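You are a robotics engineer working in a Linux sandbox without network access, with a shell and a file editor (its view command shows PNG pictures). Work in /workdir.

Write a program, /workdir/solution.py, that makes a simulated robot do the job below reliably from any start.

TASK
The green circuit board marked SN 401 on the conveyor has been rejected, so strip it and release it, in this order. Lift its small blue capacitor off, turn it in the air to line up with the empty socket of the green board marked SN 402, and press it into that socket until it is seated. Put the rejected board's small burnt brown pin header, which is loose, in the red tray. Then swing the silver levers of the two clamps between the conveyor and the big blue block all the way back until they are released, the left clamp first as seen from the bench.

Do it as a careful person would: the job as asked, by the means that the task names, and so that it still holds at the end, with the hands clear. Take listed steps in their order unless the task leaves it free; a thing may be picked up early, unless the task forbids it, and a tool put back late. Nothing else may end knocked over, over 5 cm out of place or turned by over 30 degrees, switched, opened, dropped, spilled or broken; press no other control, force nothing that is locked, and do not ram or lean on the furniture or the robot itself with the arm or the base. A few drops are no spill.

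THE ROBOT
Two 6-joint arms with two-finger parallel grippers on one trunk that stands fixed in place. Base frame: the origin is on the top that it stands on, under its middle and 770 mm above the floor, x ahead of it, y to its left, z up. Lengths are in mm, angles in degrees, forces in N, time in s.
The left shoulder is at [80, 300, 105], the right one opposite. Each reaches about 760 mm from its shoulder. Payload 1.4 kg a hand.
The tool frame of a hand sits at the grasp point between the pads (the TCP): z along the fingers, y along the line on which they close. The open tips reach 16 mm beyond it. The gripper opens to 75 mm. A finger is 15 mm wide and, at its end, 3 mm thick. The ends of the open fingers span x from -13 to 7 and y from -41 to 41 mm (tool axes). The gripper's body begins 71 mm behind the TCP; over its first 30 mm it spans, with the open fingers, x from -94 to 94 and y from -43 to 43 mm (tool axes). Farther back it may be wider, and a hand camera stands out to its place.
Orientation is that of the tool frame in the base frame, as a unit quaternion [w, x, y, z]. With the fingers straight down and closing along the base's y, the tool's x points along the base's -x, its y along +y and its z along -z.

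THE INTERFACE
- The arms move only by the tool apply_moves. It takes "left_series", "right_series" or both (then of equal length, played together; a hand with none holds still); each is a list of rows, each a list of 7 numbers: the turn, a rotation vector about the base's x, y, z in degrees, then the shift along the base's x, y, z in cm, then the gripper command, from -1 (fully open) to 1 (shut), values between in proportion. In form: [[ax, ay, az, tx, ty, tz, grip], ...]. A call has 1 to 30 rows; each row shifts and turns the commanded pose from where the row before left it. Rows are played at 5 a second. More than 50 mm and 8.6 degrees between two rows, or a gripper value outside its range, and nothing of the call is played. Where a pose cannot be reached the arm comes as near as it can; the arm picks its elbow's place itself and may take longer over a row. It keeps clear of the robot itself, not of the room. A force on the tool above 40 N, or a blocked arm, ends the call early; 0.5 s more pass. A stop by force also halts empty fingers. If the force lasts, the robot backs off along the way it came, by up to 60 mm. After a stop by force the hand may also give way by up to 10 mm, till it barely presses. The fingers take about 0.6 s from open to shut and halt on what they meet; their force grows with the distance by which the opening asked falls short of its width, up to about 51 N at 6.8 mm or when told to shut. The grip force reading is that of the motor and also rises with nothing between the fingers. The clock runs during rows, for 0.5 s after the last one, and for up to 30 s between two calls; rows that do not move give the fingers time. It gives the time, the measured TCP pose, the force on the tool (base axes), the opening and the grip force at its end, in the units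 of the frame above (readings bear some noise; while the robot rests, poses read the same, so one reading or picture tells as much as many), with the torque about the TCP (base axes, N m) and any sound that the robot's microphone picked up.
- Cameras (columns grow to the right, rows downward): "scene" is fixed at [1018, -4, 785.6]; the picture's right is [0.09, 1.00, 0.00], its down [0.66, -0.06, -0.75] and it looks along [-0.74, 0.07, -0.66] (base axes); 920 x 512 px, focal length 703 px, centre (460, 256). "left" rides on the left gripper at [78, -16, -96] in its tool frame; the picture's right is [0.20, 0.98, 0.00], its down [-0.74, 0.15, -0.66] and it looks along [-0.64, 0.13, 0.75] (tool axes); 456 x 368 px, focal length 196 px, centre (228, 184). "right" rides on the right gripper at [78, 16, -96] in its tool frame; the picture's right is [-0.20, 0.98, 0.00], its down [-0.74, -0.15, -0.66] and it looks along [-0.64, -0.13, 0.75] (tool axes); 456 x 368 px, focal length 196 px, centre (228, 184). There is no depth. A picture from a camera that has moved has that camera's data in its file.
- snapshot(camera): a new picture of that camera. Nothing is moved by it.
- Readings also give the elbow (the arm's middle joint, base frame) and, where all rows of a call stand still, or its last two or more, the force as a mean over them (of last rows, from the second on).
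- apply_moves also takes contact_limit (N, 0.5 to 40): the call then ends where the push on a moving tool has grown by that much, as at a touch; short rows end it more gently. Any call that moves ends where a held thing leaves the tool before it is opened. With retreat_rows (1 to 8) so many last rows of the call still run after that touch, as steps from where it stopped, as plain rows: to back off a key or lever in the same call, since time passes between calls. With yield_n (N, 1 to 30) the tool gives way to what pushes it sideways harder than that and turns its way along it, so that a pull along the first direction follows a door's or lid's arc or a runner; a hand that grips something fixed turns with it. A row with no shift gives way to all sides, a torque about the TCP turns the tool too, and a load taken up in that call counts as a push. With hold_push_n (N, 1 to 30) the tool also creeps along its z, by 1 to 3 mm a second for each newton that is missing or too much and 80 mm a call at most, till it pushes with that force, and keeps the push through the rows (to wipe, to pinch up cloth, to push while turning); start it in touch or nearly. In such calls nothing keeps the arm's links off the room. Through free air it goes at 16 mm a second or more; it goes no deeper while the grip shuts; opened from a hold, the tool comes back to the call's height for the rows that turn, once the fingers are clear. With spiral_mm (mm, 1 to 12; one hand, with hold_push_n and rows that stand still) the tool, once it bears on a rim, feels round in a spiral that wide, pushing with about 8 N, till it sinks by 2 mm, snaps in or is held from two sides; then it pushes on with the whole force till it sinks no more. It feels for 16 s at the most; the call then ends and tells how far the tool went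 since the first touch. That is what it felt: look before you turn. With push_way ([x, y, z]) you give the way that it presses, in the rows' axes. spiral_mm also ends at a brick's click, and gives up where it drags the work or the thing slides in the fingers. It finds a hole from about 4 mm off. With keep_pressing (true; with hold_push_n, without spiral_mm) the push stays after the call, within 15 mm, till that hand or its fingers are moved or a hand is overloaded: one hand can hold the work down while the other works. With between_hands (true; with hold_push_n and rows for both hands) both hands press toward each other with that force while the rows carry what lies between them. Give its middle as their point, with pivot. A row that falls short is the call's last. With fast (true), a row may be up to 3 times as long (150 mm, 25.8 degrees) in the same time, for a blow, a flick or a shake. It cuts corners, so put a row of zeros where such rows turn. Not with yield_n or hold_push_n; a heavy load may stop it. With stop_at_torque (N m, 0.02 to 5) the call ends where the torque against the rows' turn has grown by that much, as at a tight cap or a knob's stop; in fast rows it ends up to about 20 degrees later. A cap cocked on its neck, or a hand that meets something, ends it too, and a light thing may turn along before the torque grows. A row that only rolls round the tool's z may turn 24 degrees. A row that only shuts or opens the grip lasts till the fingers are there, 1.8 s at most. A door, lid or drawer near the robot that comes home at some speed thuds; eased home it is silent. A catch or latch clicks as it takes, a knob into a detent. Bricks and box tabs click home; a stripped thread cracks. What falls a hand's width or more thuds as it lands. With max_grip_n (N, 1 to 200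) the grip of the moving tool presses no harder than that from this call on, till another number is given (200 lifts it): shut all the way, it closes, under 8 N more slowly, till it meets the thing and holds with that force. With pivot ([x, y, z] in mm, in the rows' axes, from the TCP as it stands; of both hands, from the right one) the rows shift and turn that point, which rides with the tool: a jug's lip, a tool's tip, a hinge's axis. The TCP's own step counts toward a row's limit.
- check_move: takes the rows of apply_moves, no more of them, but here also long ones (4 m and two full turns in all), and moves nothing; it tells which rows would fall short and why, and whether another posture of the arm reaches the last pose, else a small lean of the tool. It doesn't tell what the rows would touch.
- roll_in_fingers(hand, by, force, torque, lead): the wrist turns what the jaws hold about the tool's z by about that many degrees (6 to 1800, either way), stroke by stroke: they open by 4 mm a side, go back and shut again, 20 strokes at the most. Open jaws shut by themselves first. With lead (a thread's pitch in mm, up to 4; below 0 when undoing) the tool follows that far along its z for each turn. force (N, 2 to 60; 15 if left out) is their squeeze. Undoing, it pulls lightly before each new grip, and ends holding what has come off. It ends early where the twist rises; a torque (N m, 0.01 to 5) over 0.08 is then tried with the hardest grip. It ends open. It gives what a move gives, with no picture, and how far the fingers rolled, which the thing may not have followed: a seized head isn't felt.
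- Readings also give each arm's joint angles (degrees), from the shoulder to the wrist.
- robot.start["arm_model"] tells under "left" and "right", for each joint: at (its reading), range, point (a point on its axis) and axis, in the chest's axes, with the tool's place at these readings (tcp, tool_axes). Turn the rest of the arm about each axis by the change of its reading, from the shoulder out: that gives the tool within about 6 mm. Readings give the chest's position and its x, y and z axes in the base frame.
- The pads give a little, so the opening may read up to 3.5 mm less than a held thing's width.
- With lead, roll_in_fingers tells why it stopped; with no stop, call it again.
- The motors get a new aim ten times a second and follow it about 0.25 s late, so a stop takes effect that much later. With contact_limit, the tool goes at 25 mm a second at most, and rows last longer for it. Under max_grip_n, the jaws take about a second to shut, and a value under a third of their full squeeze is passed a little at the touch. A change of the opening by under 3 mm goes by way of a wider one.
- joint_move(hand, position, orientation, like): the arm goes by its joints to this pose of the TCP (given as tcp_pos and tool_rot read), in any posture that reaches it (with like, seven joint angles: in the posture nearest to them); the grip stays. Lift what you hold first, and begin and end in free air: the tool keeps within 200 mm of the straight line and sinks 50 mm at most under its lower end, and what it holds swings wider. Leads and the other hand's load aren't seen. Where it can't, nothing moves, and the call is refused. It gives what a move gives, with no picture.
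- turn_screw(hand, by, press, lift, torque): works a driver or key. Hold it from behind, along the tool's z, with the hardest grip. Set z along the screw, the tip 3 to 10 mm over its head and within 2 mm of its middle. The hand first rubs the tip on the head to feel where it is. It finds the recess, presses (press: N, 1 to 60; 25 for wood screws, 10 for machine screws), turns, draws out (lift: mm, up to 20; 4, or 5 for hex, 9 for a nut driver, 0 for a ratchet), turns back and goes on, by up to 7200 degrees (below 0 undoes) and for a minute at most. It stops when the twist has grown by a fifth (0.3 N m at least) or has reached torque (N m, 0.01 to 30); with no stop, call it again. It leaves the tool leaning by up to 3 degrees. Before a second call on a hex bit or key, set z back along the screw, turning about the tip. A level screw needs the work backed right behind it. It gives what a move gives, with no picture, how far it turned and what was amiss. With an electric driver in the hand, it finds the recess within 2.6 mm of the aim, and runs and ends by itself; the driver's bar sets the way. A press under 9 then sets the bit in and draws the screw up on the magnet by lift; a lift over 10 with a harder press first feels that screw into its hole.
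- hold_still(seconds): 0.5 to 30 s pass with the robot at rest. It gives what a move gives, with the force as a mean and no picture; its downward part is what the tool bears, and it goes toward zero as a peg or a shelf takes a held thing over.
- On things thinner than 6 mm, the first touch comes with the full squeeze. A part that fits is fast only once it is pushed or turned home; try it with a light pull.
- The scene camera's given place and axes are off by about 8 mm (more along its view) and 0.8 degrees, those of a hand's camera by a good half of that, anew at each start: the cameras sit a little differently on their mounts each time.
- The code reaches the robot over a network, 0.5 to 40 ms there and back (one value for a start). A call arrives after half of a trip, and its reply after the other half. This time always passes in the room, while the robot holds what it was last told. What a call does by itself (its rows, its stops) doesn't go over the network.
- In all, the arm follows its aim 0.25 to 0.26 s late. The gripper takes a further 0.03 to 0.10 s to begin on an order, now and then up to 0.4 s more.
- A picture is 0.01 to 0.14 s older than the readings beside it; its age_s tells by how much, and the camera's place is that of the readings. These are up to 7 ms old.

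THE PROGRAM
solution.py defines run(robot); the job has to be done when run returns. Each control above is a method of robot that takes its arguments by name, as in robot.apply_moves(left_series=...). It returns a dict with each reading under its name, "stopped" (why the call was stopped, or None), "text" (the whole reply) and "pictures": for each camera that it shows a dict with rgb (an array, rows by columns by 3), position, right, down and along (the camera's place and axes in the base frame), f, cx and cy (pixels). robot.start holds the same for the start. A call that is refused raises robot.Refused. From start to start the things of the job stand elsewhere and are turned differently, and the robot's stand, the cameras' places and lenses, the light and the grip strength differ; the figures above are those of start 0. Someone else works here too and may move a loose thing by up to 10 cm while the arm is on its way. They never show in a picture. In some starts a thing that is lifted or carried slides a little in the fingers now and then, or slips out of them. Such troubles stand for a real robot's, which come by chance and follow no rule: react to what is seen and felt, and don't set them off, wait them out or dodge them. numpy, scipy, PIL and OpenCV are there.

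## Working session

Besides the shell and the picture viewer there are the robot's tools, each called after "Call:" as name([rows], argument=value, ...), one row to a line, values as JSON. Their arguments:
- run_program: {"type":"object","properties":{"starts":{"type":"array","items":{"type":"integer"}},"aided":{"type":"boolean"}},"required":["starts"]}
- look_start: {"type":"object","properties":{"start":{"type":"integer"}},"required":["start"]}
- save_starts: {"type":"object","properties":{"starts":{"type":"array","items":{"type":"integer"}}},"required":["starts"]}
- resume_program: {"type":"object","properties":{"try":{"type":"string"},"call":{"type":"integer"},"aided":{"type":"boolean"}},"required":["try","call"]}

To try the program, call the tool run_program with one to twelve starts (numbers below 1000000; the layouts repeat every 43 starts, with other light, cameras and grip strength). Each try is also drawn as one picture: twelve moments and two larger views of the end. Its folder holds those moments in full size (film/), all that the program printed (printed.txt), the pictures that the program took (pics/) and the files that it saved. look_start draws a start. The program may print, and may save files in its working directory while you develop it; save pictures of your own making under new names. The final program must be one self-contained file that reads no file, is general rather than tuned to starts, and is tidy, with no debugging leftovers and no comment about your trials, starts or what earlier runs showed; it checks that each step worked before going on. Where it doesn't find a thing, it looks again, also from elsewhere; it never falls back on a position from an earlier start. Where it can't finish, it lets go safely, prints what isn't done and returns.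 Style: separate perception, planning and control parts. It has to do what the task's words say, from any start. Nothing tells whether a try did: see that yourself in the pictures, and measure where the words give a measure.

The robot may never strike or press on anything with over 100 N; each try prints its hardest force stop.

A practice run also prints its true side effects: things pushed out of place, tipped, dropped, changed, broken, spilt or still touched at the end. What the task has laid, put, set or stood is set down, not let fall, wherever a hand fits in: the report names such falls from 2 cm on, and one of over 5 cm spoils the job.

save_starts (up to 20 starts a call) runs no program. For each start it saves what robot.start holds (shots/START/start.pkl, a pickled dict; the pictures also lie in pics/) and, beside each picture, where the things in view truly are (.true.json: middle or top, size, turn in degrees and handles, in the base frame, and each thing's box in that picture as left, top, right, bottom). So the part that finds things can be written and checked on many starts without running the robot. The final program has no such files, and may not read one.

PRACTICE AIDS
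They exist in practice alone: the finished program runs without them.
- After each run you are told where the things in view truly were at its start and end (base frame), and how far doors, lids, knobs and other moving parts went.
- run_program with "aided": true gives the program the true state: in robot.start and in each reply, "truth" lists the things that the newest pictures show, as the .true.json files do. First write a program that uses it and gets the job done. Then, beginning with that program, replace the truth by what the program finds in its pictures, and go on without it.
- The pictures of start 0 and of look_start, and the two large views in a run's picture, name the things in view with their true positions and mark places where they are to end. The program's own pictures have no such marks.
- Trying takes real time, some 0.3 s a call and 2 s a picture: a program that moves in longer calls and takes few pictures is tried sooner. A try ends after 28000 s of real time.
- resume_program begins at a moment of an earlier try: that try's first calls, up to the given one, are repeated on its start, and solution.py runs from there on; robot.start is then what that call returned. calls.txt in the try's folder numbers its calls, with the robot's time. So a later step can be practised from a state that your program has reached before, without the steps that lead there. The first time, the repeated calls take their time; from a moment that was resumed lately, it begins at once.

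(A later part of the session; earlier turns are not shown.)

```bash
cd /workdir && grep -E "ENDS|slide|seat |TROUBLE|shut|SLIP|pick|stop_over|set_down|NOTE|SOUND|STOP|insert|press" runs/027_start11/events.txt | cut -c1-190 | head -150
```

```text
 29.9  pick l capacitor w18 t54
 44.5   shut 17.8
 51.4   stop_over l
 51.4    set_down l [220.   70.   14.5]/93.5
 66.1  pick l capacitor w18 t20
 80.3   shut 17.9
 86.5   insert l [-0. -0. 11.]/180.0
 93.4    ENDS [24.3  0.8  6.8] [-25.6   0.9   8.9] motor 5.1 [([115.0, 77.0, 19.0], -90.0, 0)] [([113.0, 80.0, 2.0], -90.0, None)]
 94.2    slide [-0.8 -0.7] lag [ 0.6 -1.   4.3] [-0.1  4.6 17.2]
 94.2    ENDS [26.7  1.1  6.8] [-23.3   1.    8.4] motor 5.3 [([115.0, 74.0, 18.0], -90.0, 0)] [([113.0, 79.0, 2.0], -90.0, None)]
 95.1    slide [-1.1  1.7] lag [ 1.7 -2.7  4.6] [ 0.   2.  20.2]
 95.1    ENDS [26.8  1.1  6.8] [-23.1   1.1   8.3] motor 5.2 [([115.0, 74.0, 18.0], -90.0, 1)] [([113.0, 79.0, 2.0], -90.0, None)]
 96.0    slide [-1.1  1.8] lag [ 2.7 -4.6  5.2] [ 1.1  1.6 20. ]
 96.0    ENDS [27.1  1.1  7.1] [-22.9   1.1   7.9] motor 5.2 [([115.0, 74.0, 18.0], -90.0, 1)] [([113.0, 79.0, 2.0], -90.0, None)]
 96.8    slide [-0.5  2.1] lag [ 3.5 -6.6  6. ] [ 0.6 -0.1 18.8]
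 96.8    ENDS [27.2  1.1  7. ] [-22.8   1.1   8. ] motor 6.0 [([115.0, 74.0, 18.0], -90.0, 1)] [([113.0, 79.0, 2.0], -90.0, None)]
 98.5    slide [-1.9  2.2] lag [ 5.2 -8.9  6.8] [ 0.5  1.  17.7]
 98.5    ENDS [27.5  1.2  7. ] [-22.5   1.2   7.7] motor 6.3 [([115.0, 74.0, 18.0], -90.0, 2)] [([113.0, 79.0, 2.0], -90.0, None)]
 99.4    slide [-1.2  1.4] lag [  6.6 -10.    6.7] [ 0.3  0.4 19.1]
 99.4    ENDS [27.6  1.2  7.1] [-22.4   1.1   7.7] motor 5.8 [([115.0, 74.0, 18.0], -90.0, 2)] [([113.0, 79.0, 2.0], -90.0, None)]
101.0    slide [-1.3  3.5] lag [  8.1 -13.2   6.8] [ 0.9 -0.8 17.9]
101.0    ENDS [27.8  1.2  7.1] [-22.2   1.2   7.4] motor 5.9 [([115.0, 73.0, 18.0], -90.0, 2)] [([113.0, 79.0, 2.0], -90.0, None)]
103.1    TROUBLE the capacitor did not go into the socket
104.6   insert l [ 0.  0. 11.]/180.0
112.2    ENDS [27.9  0.3  6.5] [-22.1   0.4   8.3] motor 4.7 [([113.0, 73.0, 19.0], -91.0, 0)] [([112.0, 79.0, 2.0], -90.0, None)]
113.9    slide [-0.4  2.9] lag [ 2.1 -5.6  5.7] [-0.9  1.2 18. ]
113.9    ENDS [28.4  0.3  6.7] [-21.6   0.4   7.7] motor 6.1 [([113.0, 73.0, 18.0], -91.0, 0)] [([112.0, 79.0, 2.0], -90.0, None)]
115.6    slide [-0.4  3.4] lag [ 2.7 -9.1  6.3] [ 0.1 -0.2 16.6]
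115.6    ENDS [28.8  0.5  7. ] [-21.2   0.6   7.5] motor 6.2 [([113.0, 72.0, 18.0], -91.0, 1)] [([112.0, 78.0, 2.0], -90.0, None)]
117.3    slide [-0.6  3.5] lag [  4.  -11.7   6.7] [-1.1 -2.  13.2]
117.3    ENDS [28.9  0.6  7.4] [-21.1   0.7   7.6] motor 6.4 [([113.0, 72.0, 19.0], -91.0, 1)] [([112.0, 78.0, 2.0], -90.0, None)]
119.0    slide [-0.   3.5] lag [  4.5 -14.5   7. ] [-0.4 -0.5 15.1]
119.0    ENDS [28.7  0.7  7.9] [-21.3   0.8   7.4] motor 6.3 [([113.0, 73.0, 19.0], -91.0, 2)] [([112.0, 79.0, 2.0], -90.0, None)]
121.0    TROUBLE the capacitor did not go into the socket
122.6   insert l [-0. -0. 11.]/180.0
130.5    ENDS [29.2  2.   6.4] [-20.8   2.1   8. ] motor 6.5 [([114.0, 77.0, 19.0], -91.0, 0)] [([111.0, 83.0, 2.0], -91.0, None)]
132.2    slide [-2.1  3.5] lag [ 3.6 -6.6  4.7] [ 0.3 -1.3 12.8]
132.2    ENDS [29.5  2.   6.7] [-20.5   2.1   7.5] motor 6.4 [([114.0, 76.0, 19.0], -91.0, 1)] [([111.0, 83.0, 2.0], -91.0, None)]
133.9    slide [-2.1  3.5] lag [ 5.9 -9.4  5.3] [ 1.4 -0.8 11. ]
133.9    ENDS [29.6  2.   7.2] [-20.4   2.1   7.4] motor 6.7 [([114.0, 76.0, 19.0], -91.0, 2)] [([111.0, 83.0, 2.0], -91.0, None)]
135.6    slide [-2.1  3.5] lag [  7.6 -12.9   5.6] [ 1.4  1.1 10.8]
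135.6    ENDS [29.6  1.9  7.1] [-20.4   2.    7.3] motor 6.6 [([114.0, 76.0, 19.0], -91.0, 2)] [([111.0, 83.0, 2.0], -91.0, None)]
137.2    slide [-1.3  3.5] lag [  8.9 -16.4   6. ] [ 0.3 -0.1  9.8]
137.2    ENDS [29.6  1.9  7. ] [-20.4   2.    7.5] motor 6.6 [([114.0, 76.0, 19.0], -91.0, 2)] [([111.0, 83.0, 2.0], -91.0, None)]
139.3    TROUBLE the capacitor did not go into the socket
140.9   insert l [ 0.  0. 11.]/180.0
149.2    ENDS [29.6  1.4  6.3] [-20.4   1.7   7.7] motor 5.9 [([113.0, 76.0, 18.0], -91.0, 0)] [([111.0, 83.0, 2.0], -91.0, None)]
150.9    slide [-1.6  3.5] lag [  6.9 -13.3   6.4] [ 0.7  0.6 12.6]
150.9    ENDS [30.   1.5  6.5] [-20.    1.7   7.4] motor 6.4 [([113.0, 75.0, 18.0], -91.0, 1)] [([111.0, 82.0, 2.0], -91.0, None)]
152.7    slide [-1.6  3.5] lag [  9.3 -15.9   7.2] [ 1.2 -1.4 10.6]
152.7    ENDS [30.1  1.5  7.1] [-19.9   1.7   7.2] motor 6.4 [([113.0, 75.0, 19.0], -91.0, 2)] [([111.0, 82.0, 2.0], -91.0, None)]
154.3    slide [-1.6  3.5] lag [ 10.5 -19.2   7.7] [ 0.9 -1.6  8.7]
154.3    ENDS [30.1  1.5  7.2] [-19.9   1.7   7.1] motor 6.5 [([113.0, 75.0, 19.0], -91.0, 2)] [([111.0, 82.0, 2.0], -91.0, None)]
156.0    slide [-1.   3.5] lag [ 11.5 -22.7   8. ] [ 1.  -1.3  9.1]
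156.0    ENDS [30.1  1.5  7.2] [-19.9   1.7   7.1] motor 6.5 [([113.0, 75.0, 19.0], -91.0, 2)] [([111.0, 82.0, 2.0], -91.0, None)]
158.1    TROUBLE the capacitor did not go into the socket
159.6   insert l [ 0. -0. 11.]/180.0
161.3    TROUBLE the capacitor has left the fingers
162.5   STOP stopped in row 1 (left hand): the held thing left the tool; the commanded pose is now the measured one
162.5   TROUBLE the left arm was stopped: stopped in row 1 (left hand): the held thing left the tool; the commanded pose is now the measured one
164.8  pick l capacitor w18 t20
179.3   shut 18.0
185.6   insert l [ 0.  0. 11.]/180.0
192.5    ENDS [25.4  0.8  6.1] [-24.6   1.    5.8] motor 5.7 [([113.0, 82.0, 19.0], -91.0, 1)] [([111.0, 82.0, 2.0], -91.0, None)]
193.4    slide [-0.9  0.4] lag [0.9 0.4 2.1] [-0.4 -2.1  9.7]
193.4    ENDS [25.4  0.9  6. ] [-24.6   1.    5.8] motor 5.4 [([113.0, 82.0, 19.0], -91.0, 1)] [([111.0, 82.0, 2.0], -91.0, None)]
194.3    slide [-1.   0.4] lag [ 1.3 -0.1  2.4] [ 1.4 -0.1  9.2]
194.3    ENDS [25.4  1.1  6. ] [-24.6   1.1   5.7] motor 5.2 [([113.0, 82.0, 19.0], -91.0, 1)] [([111.0, 82.0, 2.0], -91.0, None)]
195.2    slide [-1.1  0.4] lag [ 2.4 -0.5  2.7] [ 1.4 -1.9 12. ]
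195.2    ENDS [25.4  1.1  5.9] [-24.6   1.2   5.8] motor 5.1 [([113.0, 82.0, 19.0], -91.0, 1)] [([111.0, 82.0, 2.0], -91.0, None)]
196.0    slide [-0.5  0.4] lag [ 2.4 -0.9  3. ] [ 1.4 -0.6 12.4]
196.0    ENDS [25.4  1.1  5.8] [-24.6   1.2   5.8] motor 5.1 [([113.0, 82.0, 19.0], -91.0, 1)] [([111.0, 82.0, 2.0], -91.0, None)]
196.9    slide [-1.9  0.3] lag [ 3.8 -1.2  3.4] [ 1.3  0.2 12.8]
196.9    ENDS [25.4  1.1  5.8] [-24.6   1.2   5.7] motor 5.0 [([113.0, 82.0, 19.0], -91.0, 2)] [([111.0, 82.0, 2.0], -91.0, None)]
197.8    slide [-1.2 -0.6] lag [ 4.5 -0.7  3. ] [ 1.1 -1.2 14.8]
197.8    ENDS [25.7  1.2  4.9] [-24.3   1.4   5.3] motor 4.2 [([112.0, 81.0, 18.0], -91.0, 2)] [([111.0, 82.0, 2.0], -91.0, None)]
198.6    slide [-1.4  1.7] lag [ 5.9 -2.1  3.6] [ 1.8 -0.3 14.1]
198.6    ENDS [25.7  1.1  5. ] [-24.3   1.4   5.2] motor 4.2 [([112.0, 81.0, 18.0], -91.0, 2)] [([111.0, 82.0, 2.0], -91.0, None)]
199.5    slide [-0.1  0.7] lag [ 6.  -2.7  4. ] [ 0.6 -1.4 13.9]
199.5    ENDS [25.7  1.1  5. ] [-24.3   1.3   5.2] motor 4.2 [([112.0, 81.0, 18.0], -91.0, 2)] [([111.0, 82.0, 2.0], -91.0, None)]
201.2    slide [-2.4  0.6] lag [ 7.9 -3.4  4.1] [ 0.4  1.  13.4]
203.1    TROUBLE the capacitor did not go into the socket
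204.6   insert l [ 0.  0. 11.]/180.0
213.0    ENDS [25.2  0.3  3. ] [-24.8   0.5   2.8] motor 2.6 [([111.0, 84.0, 16.0], -91.0, 0)] [([110.0, 84.0, 2.0], -91.0, None)]
220.7  press l
223.6   shut 0.0
234.1  measure_seat l
241.3  seat [ 0.1  0.2 -0. ] [ -0.9   1.1 179.6]
251.5  pick l header w18 t50
264.4   TROUBLE the burnt pin header is not where it was
266.7  pick l header w18 t48
282.4   shut 16.8
289.8   set_down l [ 252.3 -218.9   10.6]/1.0 tray
341.0    shut 5.8
396.7    shut 5.8
```

```bash
cd /workdir && for s in 16 20; do echo == $s; grep -E "ENDS|slide|seat |TROUBLE|shut|SLIP|pick|stop_over|set_down|NOTE|SOUND|STOP|insert|press|swing" runs/027_start$s/events.txt | cut -c1-190; done
```

```text
== 16
 29.7  pick l capacitor w18 t48
 41.0   shut 17.8
 64.1   insert l [ 0. -0. 11.]/180.0
 73.8    ENDS [24.6 -0.7  6.1] [-25.4  -0.4   5.9] motor 5.4 [([310.0, 142.0, 19.0], 51.0, 1)] [([311.0, 144.0, 2.0], 51.0, None)]
 74.7    slide [-0.1  0.7] lag [0.3 2.1 2.2] [-0.4  0.   3. ]
 74.7    ENDS [26.3  0.6  3.5] [-23.7   0.9   3.3] motor 3.2 [([310.0, 144.0, 16.0], 51.0, 1)] [([310.0, 144.0, 2.0], 51.0, None)]
 84.6  press l
 87.6   shut 0.0
 99.7  measure_seat l
106.4  seat [-0.3  0.7 -0.3] [  -0.1   -0.1 -179.8]
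115.7  pick l header w18 t42
127.3   shut 16.6
133.9   set_down l [ 274.3 -116.3   10.6]/57.0 tray
165.8   swing_lever l left left t64 [-15.9 -15.9]
171.2    shut 5.9
221.9   swing_lever r right right t70 [26.4 26.4]
227.1    shut 5.9
== 20
 32.3  pick l capacitor w18 t52
 47.6   shut 18.0
 54.6   stop_over l
 54.6    set_down l [150.  140.   14.5]/-177.6
 71.3  pick l capacitor w18 t20
 85.5   shut 18.0
 89.5   stop_over l
 89.5    set_down l [150.  140.   10.8]/-177.4
 99.9  pick l capacitor w18 t16
113.7   shut 18.0
120.6   insert l [ 0. -0. 11.]/180.0
128.7    ENDS [25.2 -0.7  1.8] [-24.7  -0.3   3.8] motor 2.9 [([253.0, 262.0, 16.0], 4.0, 4)] [([253.0, 262.0, 2.0], 3.0, None)]
136.1  press l
139.2   shut 0.0
150.5  measure_seat l
160.6  seat [-0.2 -0.  -0.1] [   0.7    2.4 -179.7]
169.6  pick l header w18 t50
188.8   TROUBLE the burnt pin header is not where it was
191.1  pick l header w18 t46
209.2   shut 16.8
214.6   set_down l [277.8  37.   10.6]/85.0 tray
249.5   swing_lever l left left t66 [-19.8 -19.8]
255.7    shut 5.8
305.1   swing_lever r right right t70 [21.8 21.8]
310.5    shut 5.8
```

```bash
cd /workdir && awk '$1>=64 && $1<=215' runs/027_start11/events.txt | grep -vE "slide|  reg" | cut -c1-170 | awk '!/ENDS/ || !(c++%3)' | head -130
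```

```text
 66.1   observe capacitor v8 [219.8  69.6  13.2]/94.8
 66.1  pick l capacitor w18 t20
 71.3   observe capacitor v9 [220.9  73.   13.1]/95.2
 75.5   observe capacitor v10 [219.2  72.   12.8]/94.8
 79.4   settled [-0.5  0.8  0.4]
 80.3   shut 17.9
 80.3   observe capacitor v11 [218.8  71.5  12.5]/94.0
 84.5  deliver l
 86.5   observe 402 v12 [119.9  70.7   1.7]/-88.3
 86.5   held fit 0.79 n59 [ 2.3 -0.5 17.2]/-0.0 [176.5  -0.  -34.8]
 86.5   insert l [-0. -0. 11.]/180.0
 88.1    observe 402 v13 [118.8  69.3   1.4]/-88.3
 88.1    held fit 0.77 n58 [ 2.4 -0.4 17.3]/-0.0 [176.6   0.  -34.6]
 90.1    observe 402 v14 [119.6  68.9   1.7]/-88.1
 90.1    held fit 0.83 n62 [ 2.3 -0.4 17.3]/0.0 [176.5   0.1 -34.9]
 91.7    settled [ 0.1  0.2 -0.1]
 93.4    nudge -6.4 [0.1 0.9 3.6] [119.9  72.7  35.1] [-1.3  4.8 18.7]
 93.4    held fit 0.75 n56 [ 2.4 -0.4 17.4]/0.0 [176.5   0.1 -34.8]
 93.4    ENDS [24.3  0.8  6.8] [-25.6   0.9   8.9] motor 5.1 [([115.0, 77.0, 19.0], -90.0, 0)] [([113.0, 80.0, 2.0], -90.0, None)]
 94.2    held fit 0.80 n60 [ 2.4 -0.4 17.4]/0.0 [176.6   0.1 -34.7]
 95.1    held fit 0.83 n62 [ 2.3 -0.4 17.4]/0.0 [176.5   0.1 -34.9]
 96.0    held fit 0.80 n60 [ 2.4 -0.4 17.5]/0.1 [176.6   0.1 -34.4]
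 96.0    ENDS [27.1  1.1  7.1] [-22.9   1.1   7.9] motor 5.2 [([115.0, 74.0, 18.0], -90.0, 1)] [([113.0, 79.0, 2.0], -90.0, None)]
 96.8    held fit 0.77 n58 [ 2.3 -0.4 17.5]/0.1 [176.4   0.1 -35.4]
 98.5    held fit 0.79 n60 [ 2.4 -0.4 17.6]/0.1 [176.3   0.1 -35.6]
 99.4    held fit 0.79 n60 [ 2.3 -0.4 17.5]/0.0 [176.2   0.1 -36.1]
 99.4    ENDS [27.6  1.2  7.1] [-22.4   1.1   7.7] motor 5.8 [([115.0, 74.0, 18.0], -90.0, 2)] [([113.0, 79.0, 2.0], -90.0, None)]
101.0    held fit 0.79 n60 [ 2.3 -0.3 17.6]/0.1 [176.1   0.1 -36.7]
103.1    TROUBLE the capacitor did not go into the socket
103.1  deliver l
104.6   observe 402 v23 [119.2  69.8   1.5]/-88.4
104.6   held fit 0.81 n61 [ 2.2 -0.3 17.6]/-0.0 [176.    0.  -37.1]
104.6   insert l [ 0.  0. 11.]/180.0
106.3    observe 402 v24 [117.2  68.2   1.7]/-88.8
106.3    held fit 0.86 n66 [ 2.2 -0.2 17.6]/0.0 [176.1   0.1 -36.7]
108.2    observe 402 v25 [117.1  67.8   1.7]/-88.9
108.2    held fit 0.82 n63 [ 2.3 -0.3 17.8]/0.2 [176.1   0.3 -36.7]
110.5    settled [-0.   0.1  0.1]
112.2    nudge -6.6 [ 0.2 -1.9  4.2] [117.2  69.4  34.9] [-0.6  4.3 17.7]
112.2    held fit 0.77 n59 [ 2.2 -0.3 17.7]/0.1 [176.1   0.2 -36.9]
113.9    held fit 0.84 n64 [ 2.2 -0.3 17.7]/0.1 [176.1   0.2 -36.6]
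113.9    ENDS [28.4  0.3  6.7] [-21.6   0.4   7.7] motor 6.1 [([113.0, 73.0, 18.0], -91.0, 0)] [([112.0, 79.0, 2.0], -90.0, None)]
115.6    held fit 0.82 n63 [ 2.2 -0.3 17.8]/0.1 [176.2   0.2 -36.7]
117.3    held fit 0.81 n61 [ 2.1 -0.3 17.8]/0.1 [176.1   0.2 -37.2]
119.0    held fit 0.80 n61 [ 2.1 -0.3 17.8]/0.1 [176.1   0.2 -37. ]
119.0    ENDS [28.7  0.7  7.9] [-21.3   0.8   7.4] motor 6.3 [([113.0, 73.0, 19.0], -91.0, 2)] [([112.0, 79.0, 2.0], -90.0, None)]
121.0    TROUBLE the capacitor did not go into the socket
121.0  deliver l
122.6   observe 402 v31 [118.1  73.4   1.7]/-89.1
122.6   held fit 0.85 n64 [ 2.1 -0.3 17.9]/0.0 [175.9   0.1 -37.8]
122.6   insert l [-0. -0. 11.]/180.0
124.3    observe 402 v32 [118.4  72.4   1.4]/-88.8
124.3    held fit 0.84 n64 [ 2.2 -0.2 17.9]/0.1 [176.    0.1 -37.5]
126.2    observe 402 v33 [118.2  71.9   1.6]/-88.8
126.2    held fit 0.83 n63 [ 2.2 -0.2 18. ]/0.1 [176.    0.2 -37.5]
128.7    settled [ 0.4  0.3 -0.1]
130.5    nudge -6.4 [ 1.4 -3.3  4.3] [118.9  71.5  36.4] [ 0.3  4.  14.3]
130.5    held fit 0.77 n58 [ 2.1 -0.2 17.9]/0.2 [176.    0.3 -37.6]
132.2    held fit 0.81 n61 [ 2.1 -0.3 18. ]/0.1 [176.    0.2 -37.8]
133.9    held fit 0.81 n61 [ 2.1 -0.2 18. ]/0.1 [176.    0.2 -37.5]
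133.9    ENDS [29.6  2.   7.2] [-20.4   2.1   7.4] motor 6.7 [([114.0, 76.0, 19.0], -91.0, 2)] [([111.0, 83.0, 2.0], -91.0, None)]
135.6    held fit 0.81 n61 [ 2.1 -0.3 18. ]/0.1 [176.    0.2 -37.6]
137.2    held fit 0.80 n60 [ 2.  -0.2 18. ]/0.1 [175.9   0.2 -38. ]
139.3    TROUBLE the capacitor did not go into the socket
139.3  deliver l
140.9   observe 402 v39 [118.9  73.3   1.8]/-88.9
140.9   held fit 0.81 n61 [ 1.9 -0.2 18. ]/0.0 [175.9   0.1 -37.7]
140.9   insert l [ 0.  0. 11.]/180.0
142.6    observe 402 v40 [117.1  71.9   1.7]/-89.3
142.6    held fit 0.86 n65 [ 2.  -0.2 18.1]/0.1 [175.9   0.2 -37.8]
144.5    observe 402 v41 [117.   71.7   1.4]/-89.3
144.5    held fit 0.84 n64 [ 2.  -0.1 18.1]/0.1 [175.9   0.2 -37.8]
147.5    settled [-0.3 -0.   0.1]
149.2    nudge -6.6 [ 5.9 -9.3  5.9] [118.7  72.   36.1] [-0.7  3.  16.5]
149.2    held fit 0.83 n62 [ 2.  -0.2 18.1]/0.2 [176.    0.2 -37.5]
149.2    ENDS [29.6  1.4  6.3] [-20.4   1.7   7.7] motor 5.9 [([113.0, 76.0, 18.0], -91.0, 0)] [([111.0, 83.0, 2.0], -91.0, None)]
150.9    held fit 0.80 n60 [ 2.  -0.3 18.2]/0.1 [176.    0.2 -37.7]
152.7    held fit 0.80 n60 [ 1.9 -0.2 18.2]/0.1 [176.    0.2 -37.6]
154.3    held fit 0.78 n59 [ 1.9 -0.2 18.2]/0.1 [176.    0.1 -37.4]
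154.3    ENDS [30.1  1.5  7.2] [-19.9   1.7   7.1] motor 6.5 [([113.0, 75.0, 19.0], -91.0, 2)] [([111.0, 82.0, 2.0], -91.0, None)]
156.0    held fit 0.80 n61 [ 1.9 -0.2 18.2]/0.1 [176.    0.2 -37.6]
158.1    TROUBLE the capacitor did not go into the socket
158.1  deliver l
159.6   observe 402 v47 [118.8  72.2   1.7]/-88.9
159.6   held fit 0.83 n63 [ 1.8 -0.2 18.2]/0.0 [175.9   0.1 -37.7]
159.6   insert l [ 0. -0. 11.]/180.0
161.3    TROUBLE the capacitor has left the fingers
161.3  locate capacitor
161.3   prepare l
162.5   STOP stopped in row 1 (left hand): the held thing left the tool; the commanded pose is now the measured one
162.5   TROUBLE the left arm was stopped: stopped in row 1 (left hand): the held thing left the tool; the commanded pose is now the measured one
162.5  locate capacitor
162.5   prepare l
164.8   observe capacitor v48 [148.8  92.2  12.8]/76.3
164.8  pick l capacitor w18 t20
170.8   observe capacitor v49 [149.3  92.3  12.4]/74.7
174.7   observe capacitor v50 [147.9  91.9  13.1]/74.2
178.4   settled [-0.8  0.4 -0.3]
179.3   shut 18.0
179.3   observe capacitor v51 [147.6  92.3  13.3]/73.4
183.7  deliver l
185.6   observe 402 v52 [118.1  71.8   1.8]/-89.2
185.6   held fit 0.74 n59 [ 3.  -0.  15.5]/-0.0 [178.1  -0.  -26. ]
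185.6   insert l [ 0.  0. 11.]/180.0
187.3    observe 402 v53 [117.5  71.    1.5]/-89.1
187.3    held fit 0.73 n59 [ 2.9  0.  15.4]/-0.0 [-178.1    0.1   25.6]
189.2    observe 402 v54 [117.3  70.7   1.9]/-89.1
189.2    held fit 0.81 n66 [ 3.1  0.  15.5]/0.0 [-178.    -0.    26.7]
190.8    settled [-0.3  0.4 -0.6]
192.5    nudge -5.9 [0.5 0.9 2. ] [118.4  72.2  34.1] [-0.3 -1.7  6.6]
192.5    held fit 0.78 n62 [ 3.1 -0.1 15.4]/-0.0 [-178.     0.1   26.4]
193.4    held fit 0.80 n64 [ 3.1 -0.1 15.4]/-0.0 [-177.9    0.1   26.8]
193.4    ENDS [25.4  0.9  6. ] [-24.6   1.    5.8] motor 5.4 [([113.0, 82.0, 19.0], -91.0, 1)] [([111.0, 82.0, 2.0], -91.0, None)]
194.3    held fit 0.87 n65 [ 3.1 -0.  15.4]/-0.1 [-177.9    0.1   26.7]
195.2    held fit 0.87 n65 [ 3.1 -0.  15.4]/-0.0 [-177.9    0.1   27.1]
196.0    held fit 0.82 n63 [ 3.2 -0.  15.4]/-0.1 [-177.8    0.1   27.4]
196.0    ENDS [25.4  1.1  5.8] [-24.6   1.2   5.8] motor 5.1 [([113.0, 82.0, 19.0], -91.0, 1)] [([111.0, 82.0, 2.0], -91.0, None)]
196.9    held fit 0.85 n64 [ 3.2  0.  15.3]/-0.1 [-177.8    0.1   27.3]
197.8    held fit 0.80 n45 [ 3.2  0.3 15.3]/0.1 [177.7   0.1 -28.5]
198.6    held fit 0.84 n47 [ 3.2  0.2 15.4]/0.0 [177.7   0.1 -28.8]
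198.6    ENDS [25.7  1.1  5. ] [-24.3   1.4   5.2] motor 4.2 [([112.0, 81.0, 18.0], -91.0, 2)] [([111.0, 82.0, 2.0], -91.0, None)]
199.5    held fit 0.86 n48 [ 3.3  0.2 15.4]/0.0 [177.7   0.1 -28.7]
203.1    TROUBLE the capacitor did not go into the socket
203.1  deliver l
204.6   observe 402 v64 [117.6  73.3   2. ]/-89.4
204.6   held fit 0.78 n65 [ 2.9  0.1 15.2]/-0.1 [177.7  -0.2 -28.6]
204.6   insert l [ 0.  0. 11.]/180.0
206.4    observe 402 v65 [116.   72.2   1.5]/-89.6
206.4    held fit 0.77 n64 [ 3.   0.2 15.2]/-0.1 [-177.8    0.1   28.1]
208.2    observe 402 v66 [115.6  72.    1.9]/-89.7
```

```bash
cd /workdir && cat src/c_fit.py src/e_fingers.py
```

```text
# ======================================================================================
# Perception
# ======================================================================================

FAINT_EDGE = 6.0


def balance(rgb):
    """Take out the colour cast, going by the pale surfaces, most of which are grey."""
    colours = rgb[::4, ::4].reshape(-1, 3)
    light = colours.sum(1)
    pale = (light > np.percentile(light, 55)) & (colours.max(1) < 250)
    pale &= np.ptp(colours, axis=1) < 0.25 * colours.max(1)
    if pale.sum() < 100:
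        return rgb
    return rgb / np.median(3 * colours[pale] / light[pale, None], axis=0)


class View:
    """A picture and the pose of its camera (x right, y down, z along)."""

    def __init__(self, picture):
        self.rgb = balance(np.asarray(picture["rgb"], np.float32))
        axes = np.array([picture["right"], picture["down"], picture["along"]], float).T
        self.camera = pose(picture["position"], Rotation.from_matrix(axes).as_matrix())
        self.focal = float(picture["f"])
        self.centre = np.array([picture["cx"], picture["cy"]], float) - 0.5
        self.usable = np.ones(self.rgb.shape[:2], np.uint8)

    def project(self, points):
        local = apply(inverse(self.camera), points)
        depth = local[..., 2:]
        pixels = self.centre + self.focal * local[..., :2] / np.maximum(depth, 1e-3)
        return np.clip(pixels, -1e4, 1e4), depth[..., 0]

    def ground(self, pixel, height):
        """Where the ray through a pixel meets a level plane; far away if it points above it."""
        ray = self.camera[:3, :3] @ np.r_[(pixel - self.centre) / self.focal, 1]
        return self.camera[:3, 3] + ray * (self.camera[2, 3] - height) / max(-ray[2], 1e-3)

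    def within(self, frame):
        """The same view with its camera given in another frame."""
        view = copy.copy(self)
        view.camera = inverse(frame) @ self.camera
        return view

    def sample(self, image, pixels):
        pixels = np.asarray(pixels, np.float32)
        return cv2.remap(image, pixels, None, cv2.INTER_LINEAR, borderMode=cv2.BORDER_REPLICATE)

    def shows(self, pixels, depth, margin=2):
        height, width = self.usable.shape
        inside = (depth > 10) & np.all(
            (pixels >= margin) & (pixels <= [width - 1 - margin, height - 1 - margin]), -1)
        index = np.where(inside[..., None], np.rint(pixels), 0).astype(int)
        return inside & (self.usable[index[..., 1], index[..., 0]] > 0)


def outline(part, eye):
    """The edges of a part that stand out from a viewpoint: (start, end, point inside)."""
    low, high = np.array(part.low, float), np.array(part.high, float)
    if part.kind == "line":
        yield low, high, np.array(part.inside, float)
        return
    middle = (low + high) / 2
    if part.kind == "rod":
        flank = part.inside * unit(np.cross(high - low, middle - eye))
        yield from ((low + side, high + side, middle) for side in (flank, -flank))
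        tip = high + part.inside * unit(np.cross(middle - eye, flank))
        yield tip - 0.7 * flank, tip + 0.7 * flank, middle
        return
    facing = [(eye[i] < low[i], eye[i] > high[i]) for i in range(3)]
    for along in range(3):
        if high[along] == low[along]:
            continue
        first, second = (i for i in range(3) if i != along)
        for side, other in itertools.product((0, 1), repeat=2):
            on_top = second == 2 and other == 1
            if part.kind == "solid":
                wanted = facing[first][side] != facing[second][other]
            elif part.kind == "opening":
                wanted = on_top and facing[first][side]
            else:
                wanted = on_top
            if wanted:
                start, end, inside = low.copy(), high.copy(), middle.copy()
                start[first] = end[first] = (low, high)[side][first]
                start[second] = end[second] = (low, high)[other][second]
                if part.kind != "solid":
                    inside[2] = high[2]
                yield start, end, inside


def hidden(points, eye, parts):
    """Which points lie behind one of the solid parts."""
    ray = points - eye
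    ray[np.abs(ray) < 1e-9] = 1e-9
    result = np.zeros(len(points), bool)
    for part in parts:
        if part.kind == "solid":
            low = (np.array(part.low) + 0.2 - eye) / ray
            high = (np.array(part.high) - 0.2 - eye) / ray
            enter, leave = np.minimum(low, high).max(1), np.maximum(low, high).min(1)
            result |= (enter < leave) & (enter > 0) & (enter < 1)
    return result


Probes = namedtuple("Probes", "view points normals offsets response part")
Fit = namedtuple("Fit", "pose support count spread")


def probe_edges(view, parts, frame, reach, blockers):
    """Look across the expected edges of a model, `reach` pixels to either side."""
    eye = apply(inverse(frame), view.camera[:3, 3])
    points, tangents, insides, owners = [], [], [], []
    for index, part in enumerate(parts):
        for start, end, inside in outline(part, eye):
            ends, depth = view.project(apply(frame, [start, end]))
            length = np.linalg.norm(ends[1] - ends[0]) if depth.min() > 10 else 300
            count = int(min(length / 2.5, 60))
            if count < 1:
                continue
            margin = max(0.08, min(0.4, 1.5 / length))
            steps = np.linspace(margin, 1 - margin, count) if count > 1 else np.array([0.5])
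            points.append(start + steps[:, None] * (end - start))
            tangents += [unit(end - start)] * count
            insides += [inside] * count
            owners += [index] * count
    if not points:
        return None
    points, owners = np.concatenate(points), np.array(owners)
    pixels, depth = view.project(apply(frame, points))
    keep = view.shows(pixels, depth) & ~hidden(points, eye, parts)
    for other_parts, other in blockers:
        into = inverse(other) @ frame
        keep &= ~hidden(apply(into, points), apply(into, eye), other_parts)
    if keep.sum() < 3:
        return None
    points, pixels, depth, owners = points[keep], pixels[keep], depth[keep], owners[keep]
    along = unit(view.project(apply(frame, points + np.array(tangents)[keep]))[0] - pixels)
    normals = along[:, ::-1] * [1, -1]
    inward = view.project(apply(frame, points + 0.1 * (np.array(insides)[keep] - points)))[0]
    normals *= np.where(np.sum((inward - pixels) * normals, 1) < 0, -1, 1)[:, None]

    steps = np.arange(-reach - 2, reach + 2.01, 0.5)
    line = pixels[:, None] + steps[:, None] * normals[:, None]
    colours = sum(view.sample(view.rgb, line + k * along[:, None]) for k in (-1, 0, 1)) / 3
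    cues = np.array([part.cue for part in parts], np.float32)[owners]
    profile = np.einsum("nmc,nc->nm", colours, cues)
    slope = cv2.filter2D(profile, -1, np.array([[-1, -2, -2, 0, 2, 2, 1]], np.float32) / 10)
    slope = np.maximum(slope[:, 4:-4], 0) ** 2
    slope *= view.shows(line[:, 4:-4], depth[:, None], margin=1)
    response = slope / (slope.max(1, keepdims=True) + FAINT_EDGE ** 2)
    offsets = steps[4:-4] + np.sum(pixels * normals, 1)[:, None]
    return Probes(view, points, normals, offsets, response, owners)


def edge_terms(probes, frame, pivot, width):
    """Residuals, weights and derivatives of the probed edges at a pose."""
    view = probes.view
    world = apply(frame, probes.points)
    pixels, depth = view.project(world)
    gaps = probes.offsets - np.sum(pixels * probes.normals, 1)[:, None]
    pull = probes.response * np.exp(-0.5 * (gaps / width) ** 2)
    mass = pull.sum(1)
    residual = (pull * gaps).sum(1) / (mass + 1e-9) * (1 + min(0.7, 0.5 / width ** 2))
    weight = mass ** 2 / (mass ** 2 + 1)
    lean = -np.sum((pixels - view.centre) * probes.normals, 1) / view.focal
    rate = (np.c_[probes.normals, lean] * (view.focal / depth)[:, None]) @ view.camera[:3, :3].T
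    return residual, weight, np.c_[rate, np.radians(np.cross(world - pivot, rate))]


def fit_model(views, parts, guess, doubt, reach=6, pivot=None, blockers=(), start=None):
    """Refine the pose of a model on the edges in one or more views.

    `doubt` is how far the guess may be off: along x, y, z and about x, y, z at `pivot`.
    The result tells the share of edges that were met, their number and the doubt left.
    """
    pivot = guess[:3, 3] if pivot is None else np.asarray(pivot, float)
    prior = np.diag(1 / np.asarray(doubt, float) ** 2)
    frame = guess if start is None else start
    widths = [reach / 1.5 ** k for k in range(1, 9) if reach / 1.5 ** k > 1.1] + [1.0, 0.8, 0.8]
    for width in widths:
        probed = [probe_edges(view, parts, frame, np.ceil(2.5 * width), blockers) for view in views]
        probed = [probes for probes in probed if probes is not None]
        if not probed:
            return Fit(guess, 0.0, 0, np.asarray(doubt, float))
        for _ in range(4):
            terms = [edge_terms(probes, frame, pivot, width) for probes in probed]
            residual, weight, rates = (np.concatenate(term) for term in zip(*terms))
            weighted = rates.T * weight / (1.2 * width) ** 2
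            moved = frame @ inverse(guess)
            drift = np.r_[apply(moved, pivot) - pivot, turn_of(moved)]
            information = weighted @ rates + prior
            step = np.linalg.solve(information, weighted @ residual - prior @ drift)
            frame = pose(pivot + step[:3], turn(step[3:])) @ pose(-pivot) @ frame
    met = (weight > 0.5) & (np.abs(residual) < 0.7)
    return Fit(frame, float(met.mean()), int(met.sum()), np.sqrt(np.diag(np.linalg.inv(information))))


# The edges of the wide open fingers that stand out in the left hand's camera (tool frame).
FINGER_OUTLINES = np.array([
    [(6.2, -50.4, -25.3), (6, -45, -11.8), (5.8, -40.3, 14.6), (6.4, -37.5, 15.2),
     (-5.1, -37.5, 14.7), (-19.9, -37.6, -2.4)],
    [(2.8, 58.2, -31.3), (3.6, 47.6, -8.6), (7.2, 39.7, 14.2), (4.9, 38.1, 15.6),
     (-4.8, 37.8, 14.6), (-20.7, 37.3, -5.3)]])
# Cuts through a finger: their z, the x of its back, and its thickness. Its front is at x = 7.
FINGER_CUTS = np.array([(16, -5, 3), (8, -11, 5), (0, -17, 7), (-8, -23, 9), (-20, -31, 14),
                        (-32, -39, 20), (-46, -48, 28), (-66, -52, 27)], float)
GRIPPER_BODY = Part((-94, -48, -101), (8, 48, -66))
FULL_OPENING = 75.0


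def finger_corners(opening):
    corners = np.array([(x, opening / 2 + y, z) for z, back, thickness in FINGER_CUTS
                        for x, y in ((7, 0), (7, thickness), (back, 0), (back, 0.4 * thickness))])
    return corners, corners * [1, -1, 1]


def finger_boxes(opening):
    return [Part(np.minimum(low, high), np.maximum(low, high)) for corners in finger_corners(opening + 2)
            for low, high in zip(corners[1::4], corners[6::4])]


def fit_fingers(views, side):
    """Where the open fingers truly are, in views whose cameras are given in the tool frame."""
    parts = [Part(start, end, DARK, "line", (outline[0] + outline[-1]) / 2)
             for outline in FINGER_OUTLINES * [1, 1 if side == "left" else -1, 1]
             for start, end in zip(outline, outline[1:])]
    fits = [fit_model(views, parts, np.eye(4), [5, 5, 5, 0.5, 0.5, 0.5], 10, start=pose([x, y, 0]))
            for x, y in itertools.product((-8, 0, 8), repeat=2)]
    return max(fits, key=lambda fit: fit.count)


def mask_gripper(view, tool, opening, load):
    """Mark what a gripper and the corners of its load hide in a view as not usable."""
    for corners in (*finger_corners(opening), corners_of(GRIPPER_BODY), *load):
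        pixels, depth = view.project(apply(tool, corners))
        if depth.min() > 5:
            cv2.fillConvexPoly(view.usable, cv2.convexHull(np.rint(pixels).astype(np.int32)), 0)
    view.usable = cv2.erode(view.usable, np.ones((3, 3), np.uint8))


def squared(held):
    """A held part's pose in the tool frame, set flat and midway between the pads."""
    normal = held[:3, np.argmax(np.abs(held[1, :3]))]
    return pose(held[:3, 3] * [1, 0, 1], turn(np.degrees(np.cross(normal, [0, normal[1], 0]))) @ held[:3, :3])


def fit_held(view, thing, held, opening, blockers):
    """Where a thing lies between the fingers; the view and the blockers are given in the tool frame.

    A picture tells little about the thing's distance, so that is kept unless it has slid.
    """
    sight = held[:3, 3] - view.camera[:3, 3]
    frame = pose(rotation=turn([0, np.degrees(np.arctan2(sight[0], sight[2])), 0]))
    view, held = view.within(frame), inverse(frame) @ squared(held)
    view.usable = np.ones_like(view.usable)
    blockers = [(parts, inverse(frame) @ place) for parts, place in [(finger_boxes(opening), np.eye(4)), *blockers]]
    fit = fit_model([view], thing.parts, held, [2, 0.7, 0.2, 0.3, 3, 0.3], 4, blockers=blockers)
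    if fit.support < 0.7 or thing.shift(held, fit.pose) > 3:
        slid = [pose(held[:3, 3] + [x, 0, z], turn([0, pitch, 0]) @ held[:3, :3])
                for x, z, pitch in itertools.product((0, -6, 6), (0, -6, 6), (0, -15, 15))]
        fits = [fit_model([view], thing.parts, held, [8, 0.7, 5, 0.3, 15, 0.3], 6, blockers=blockers, start=start)
                for start in slid]
        fit = max(fit, *fits, key=lambda fit: fit.support * fit.count)
    return fit._replace(pose=frame @ fit.pose)
```

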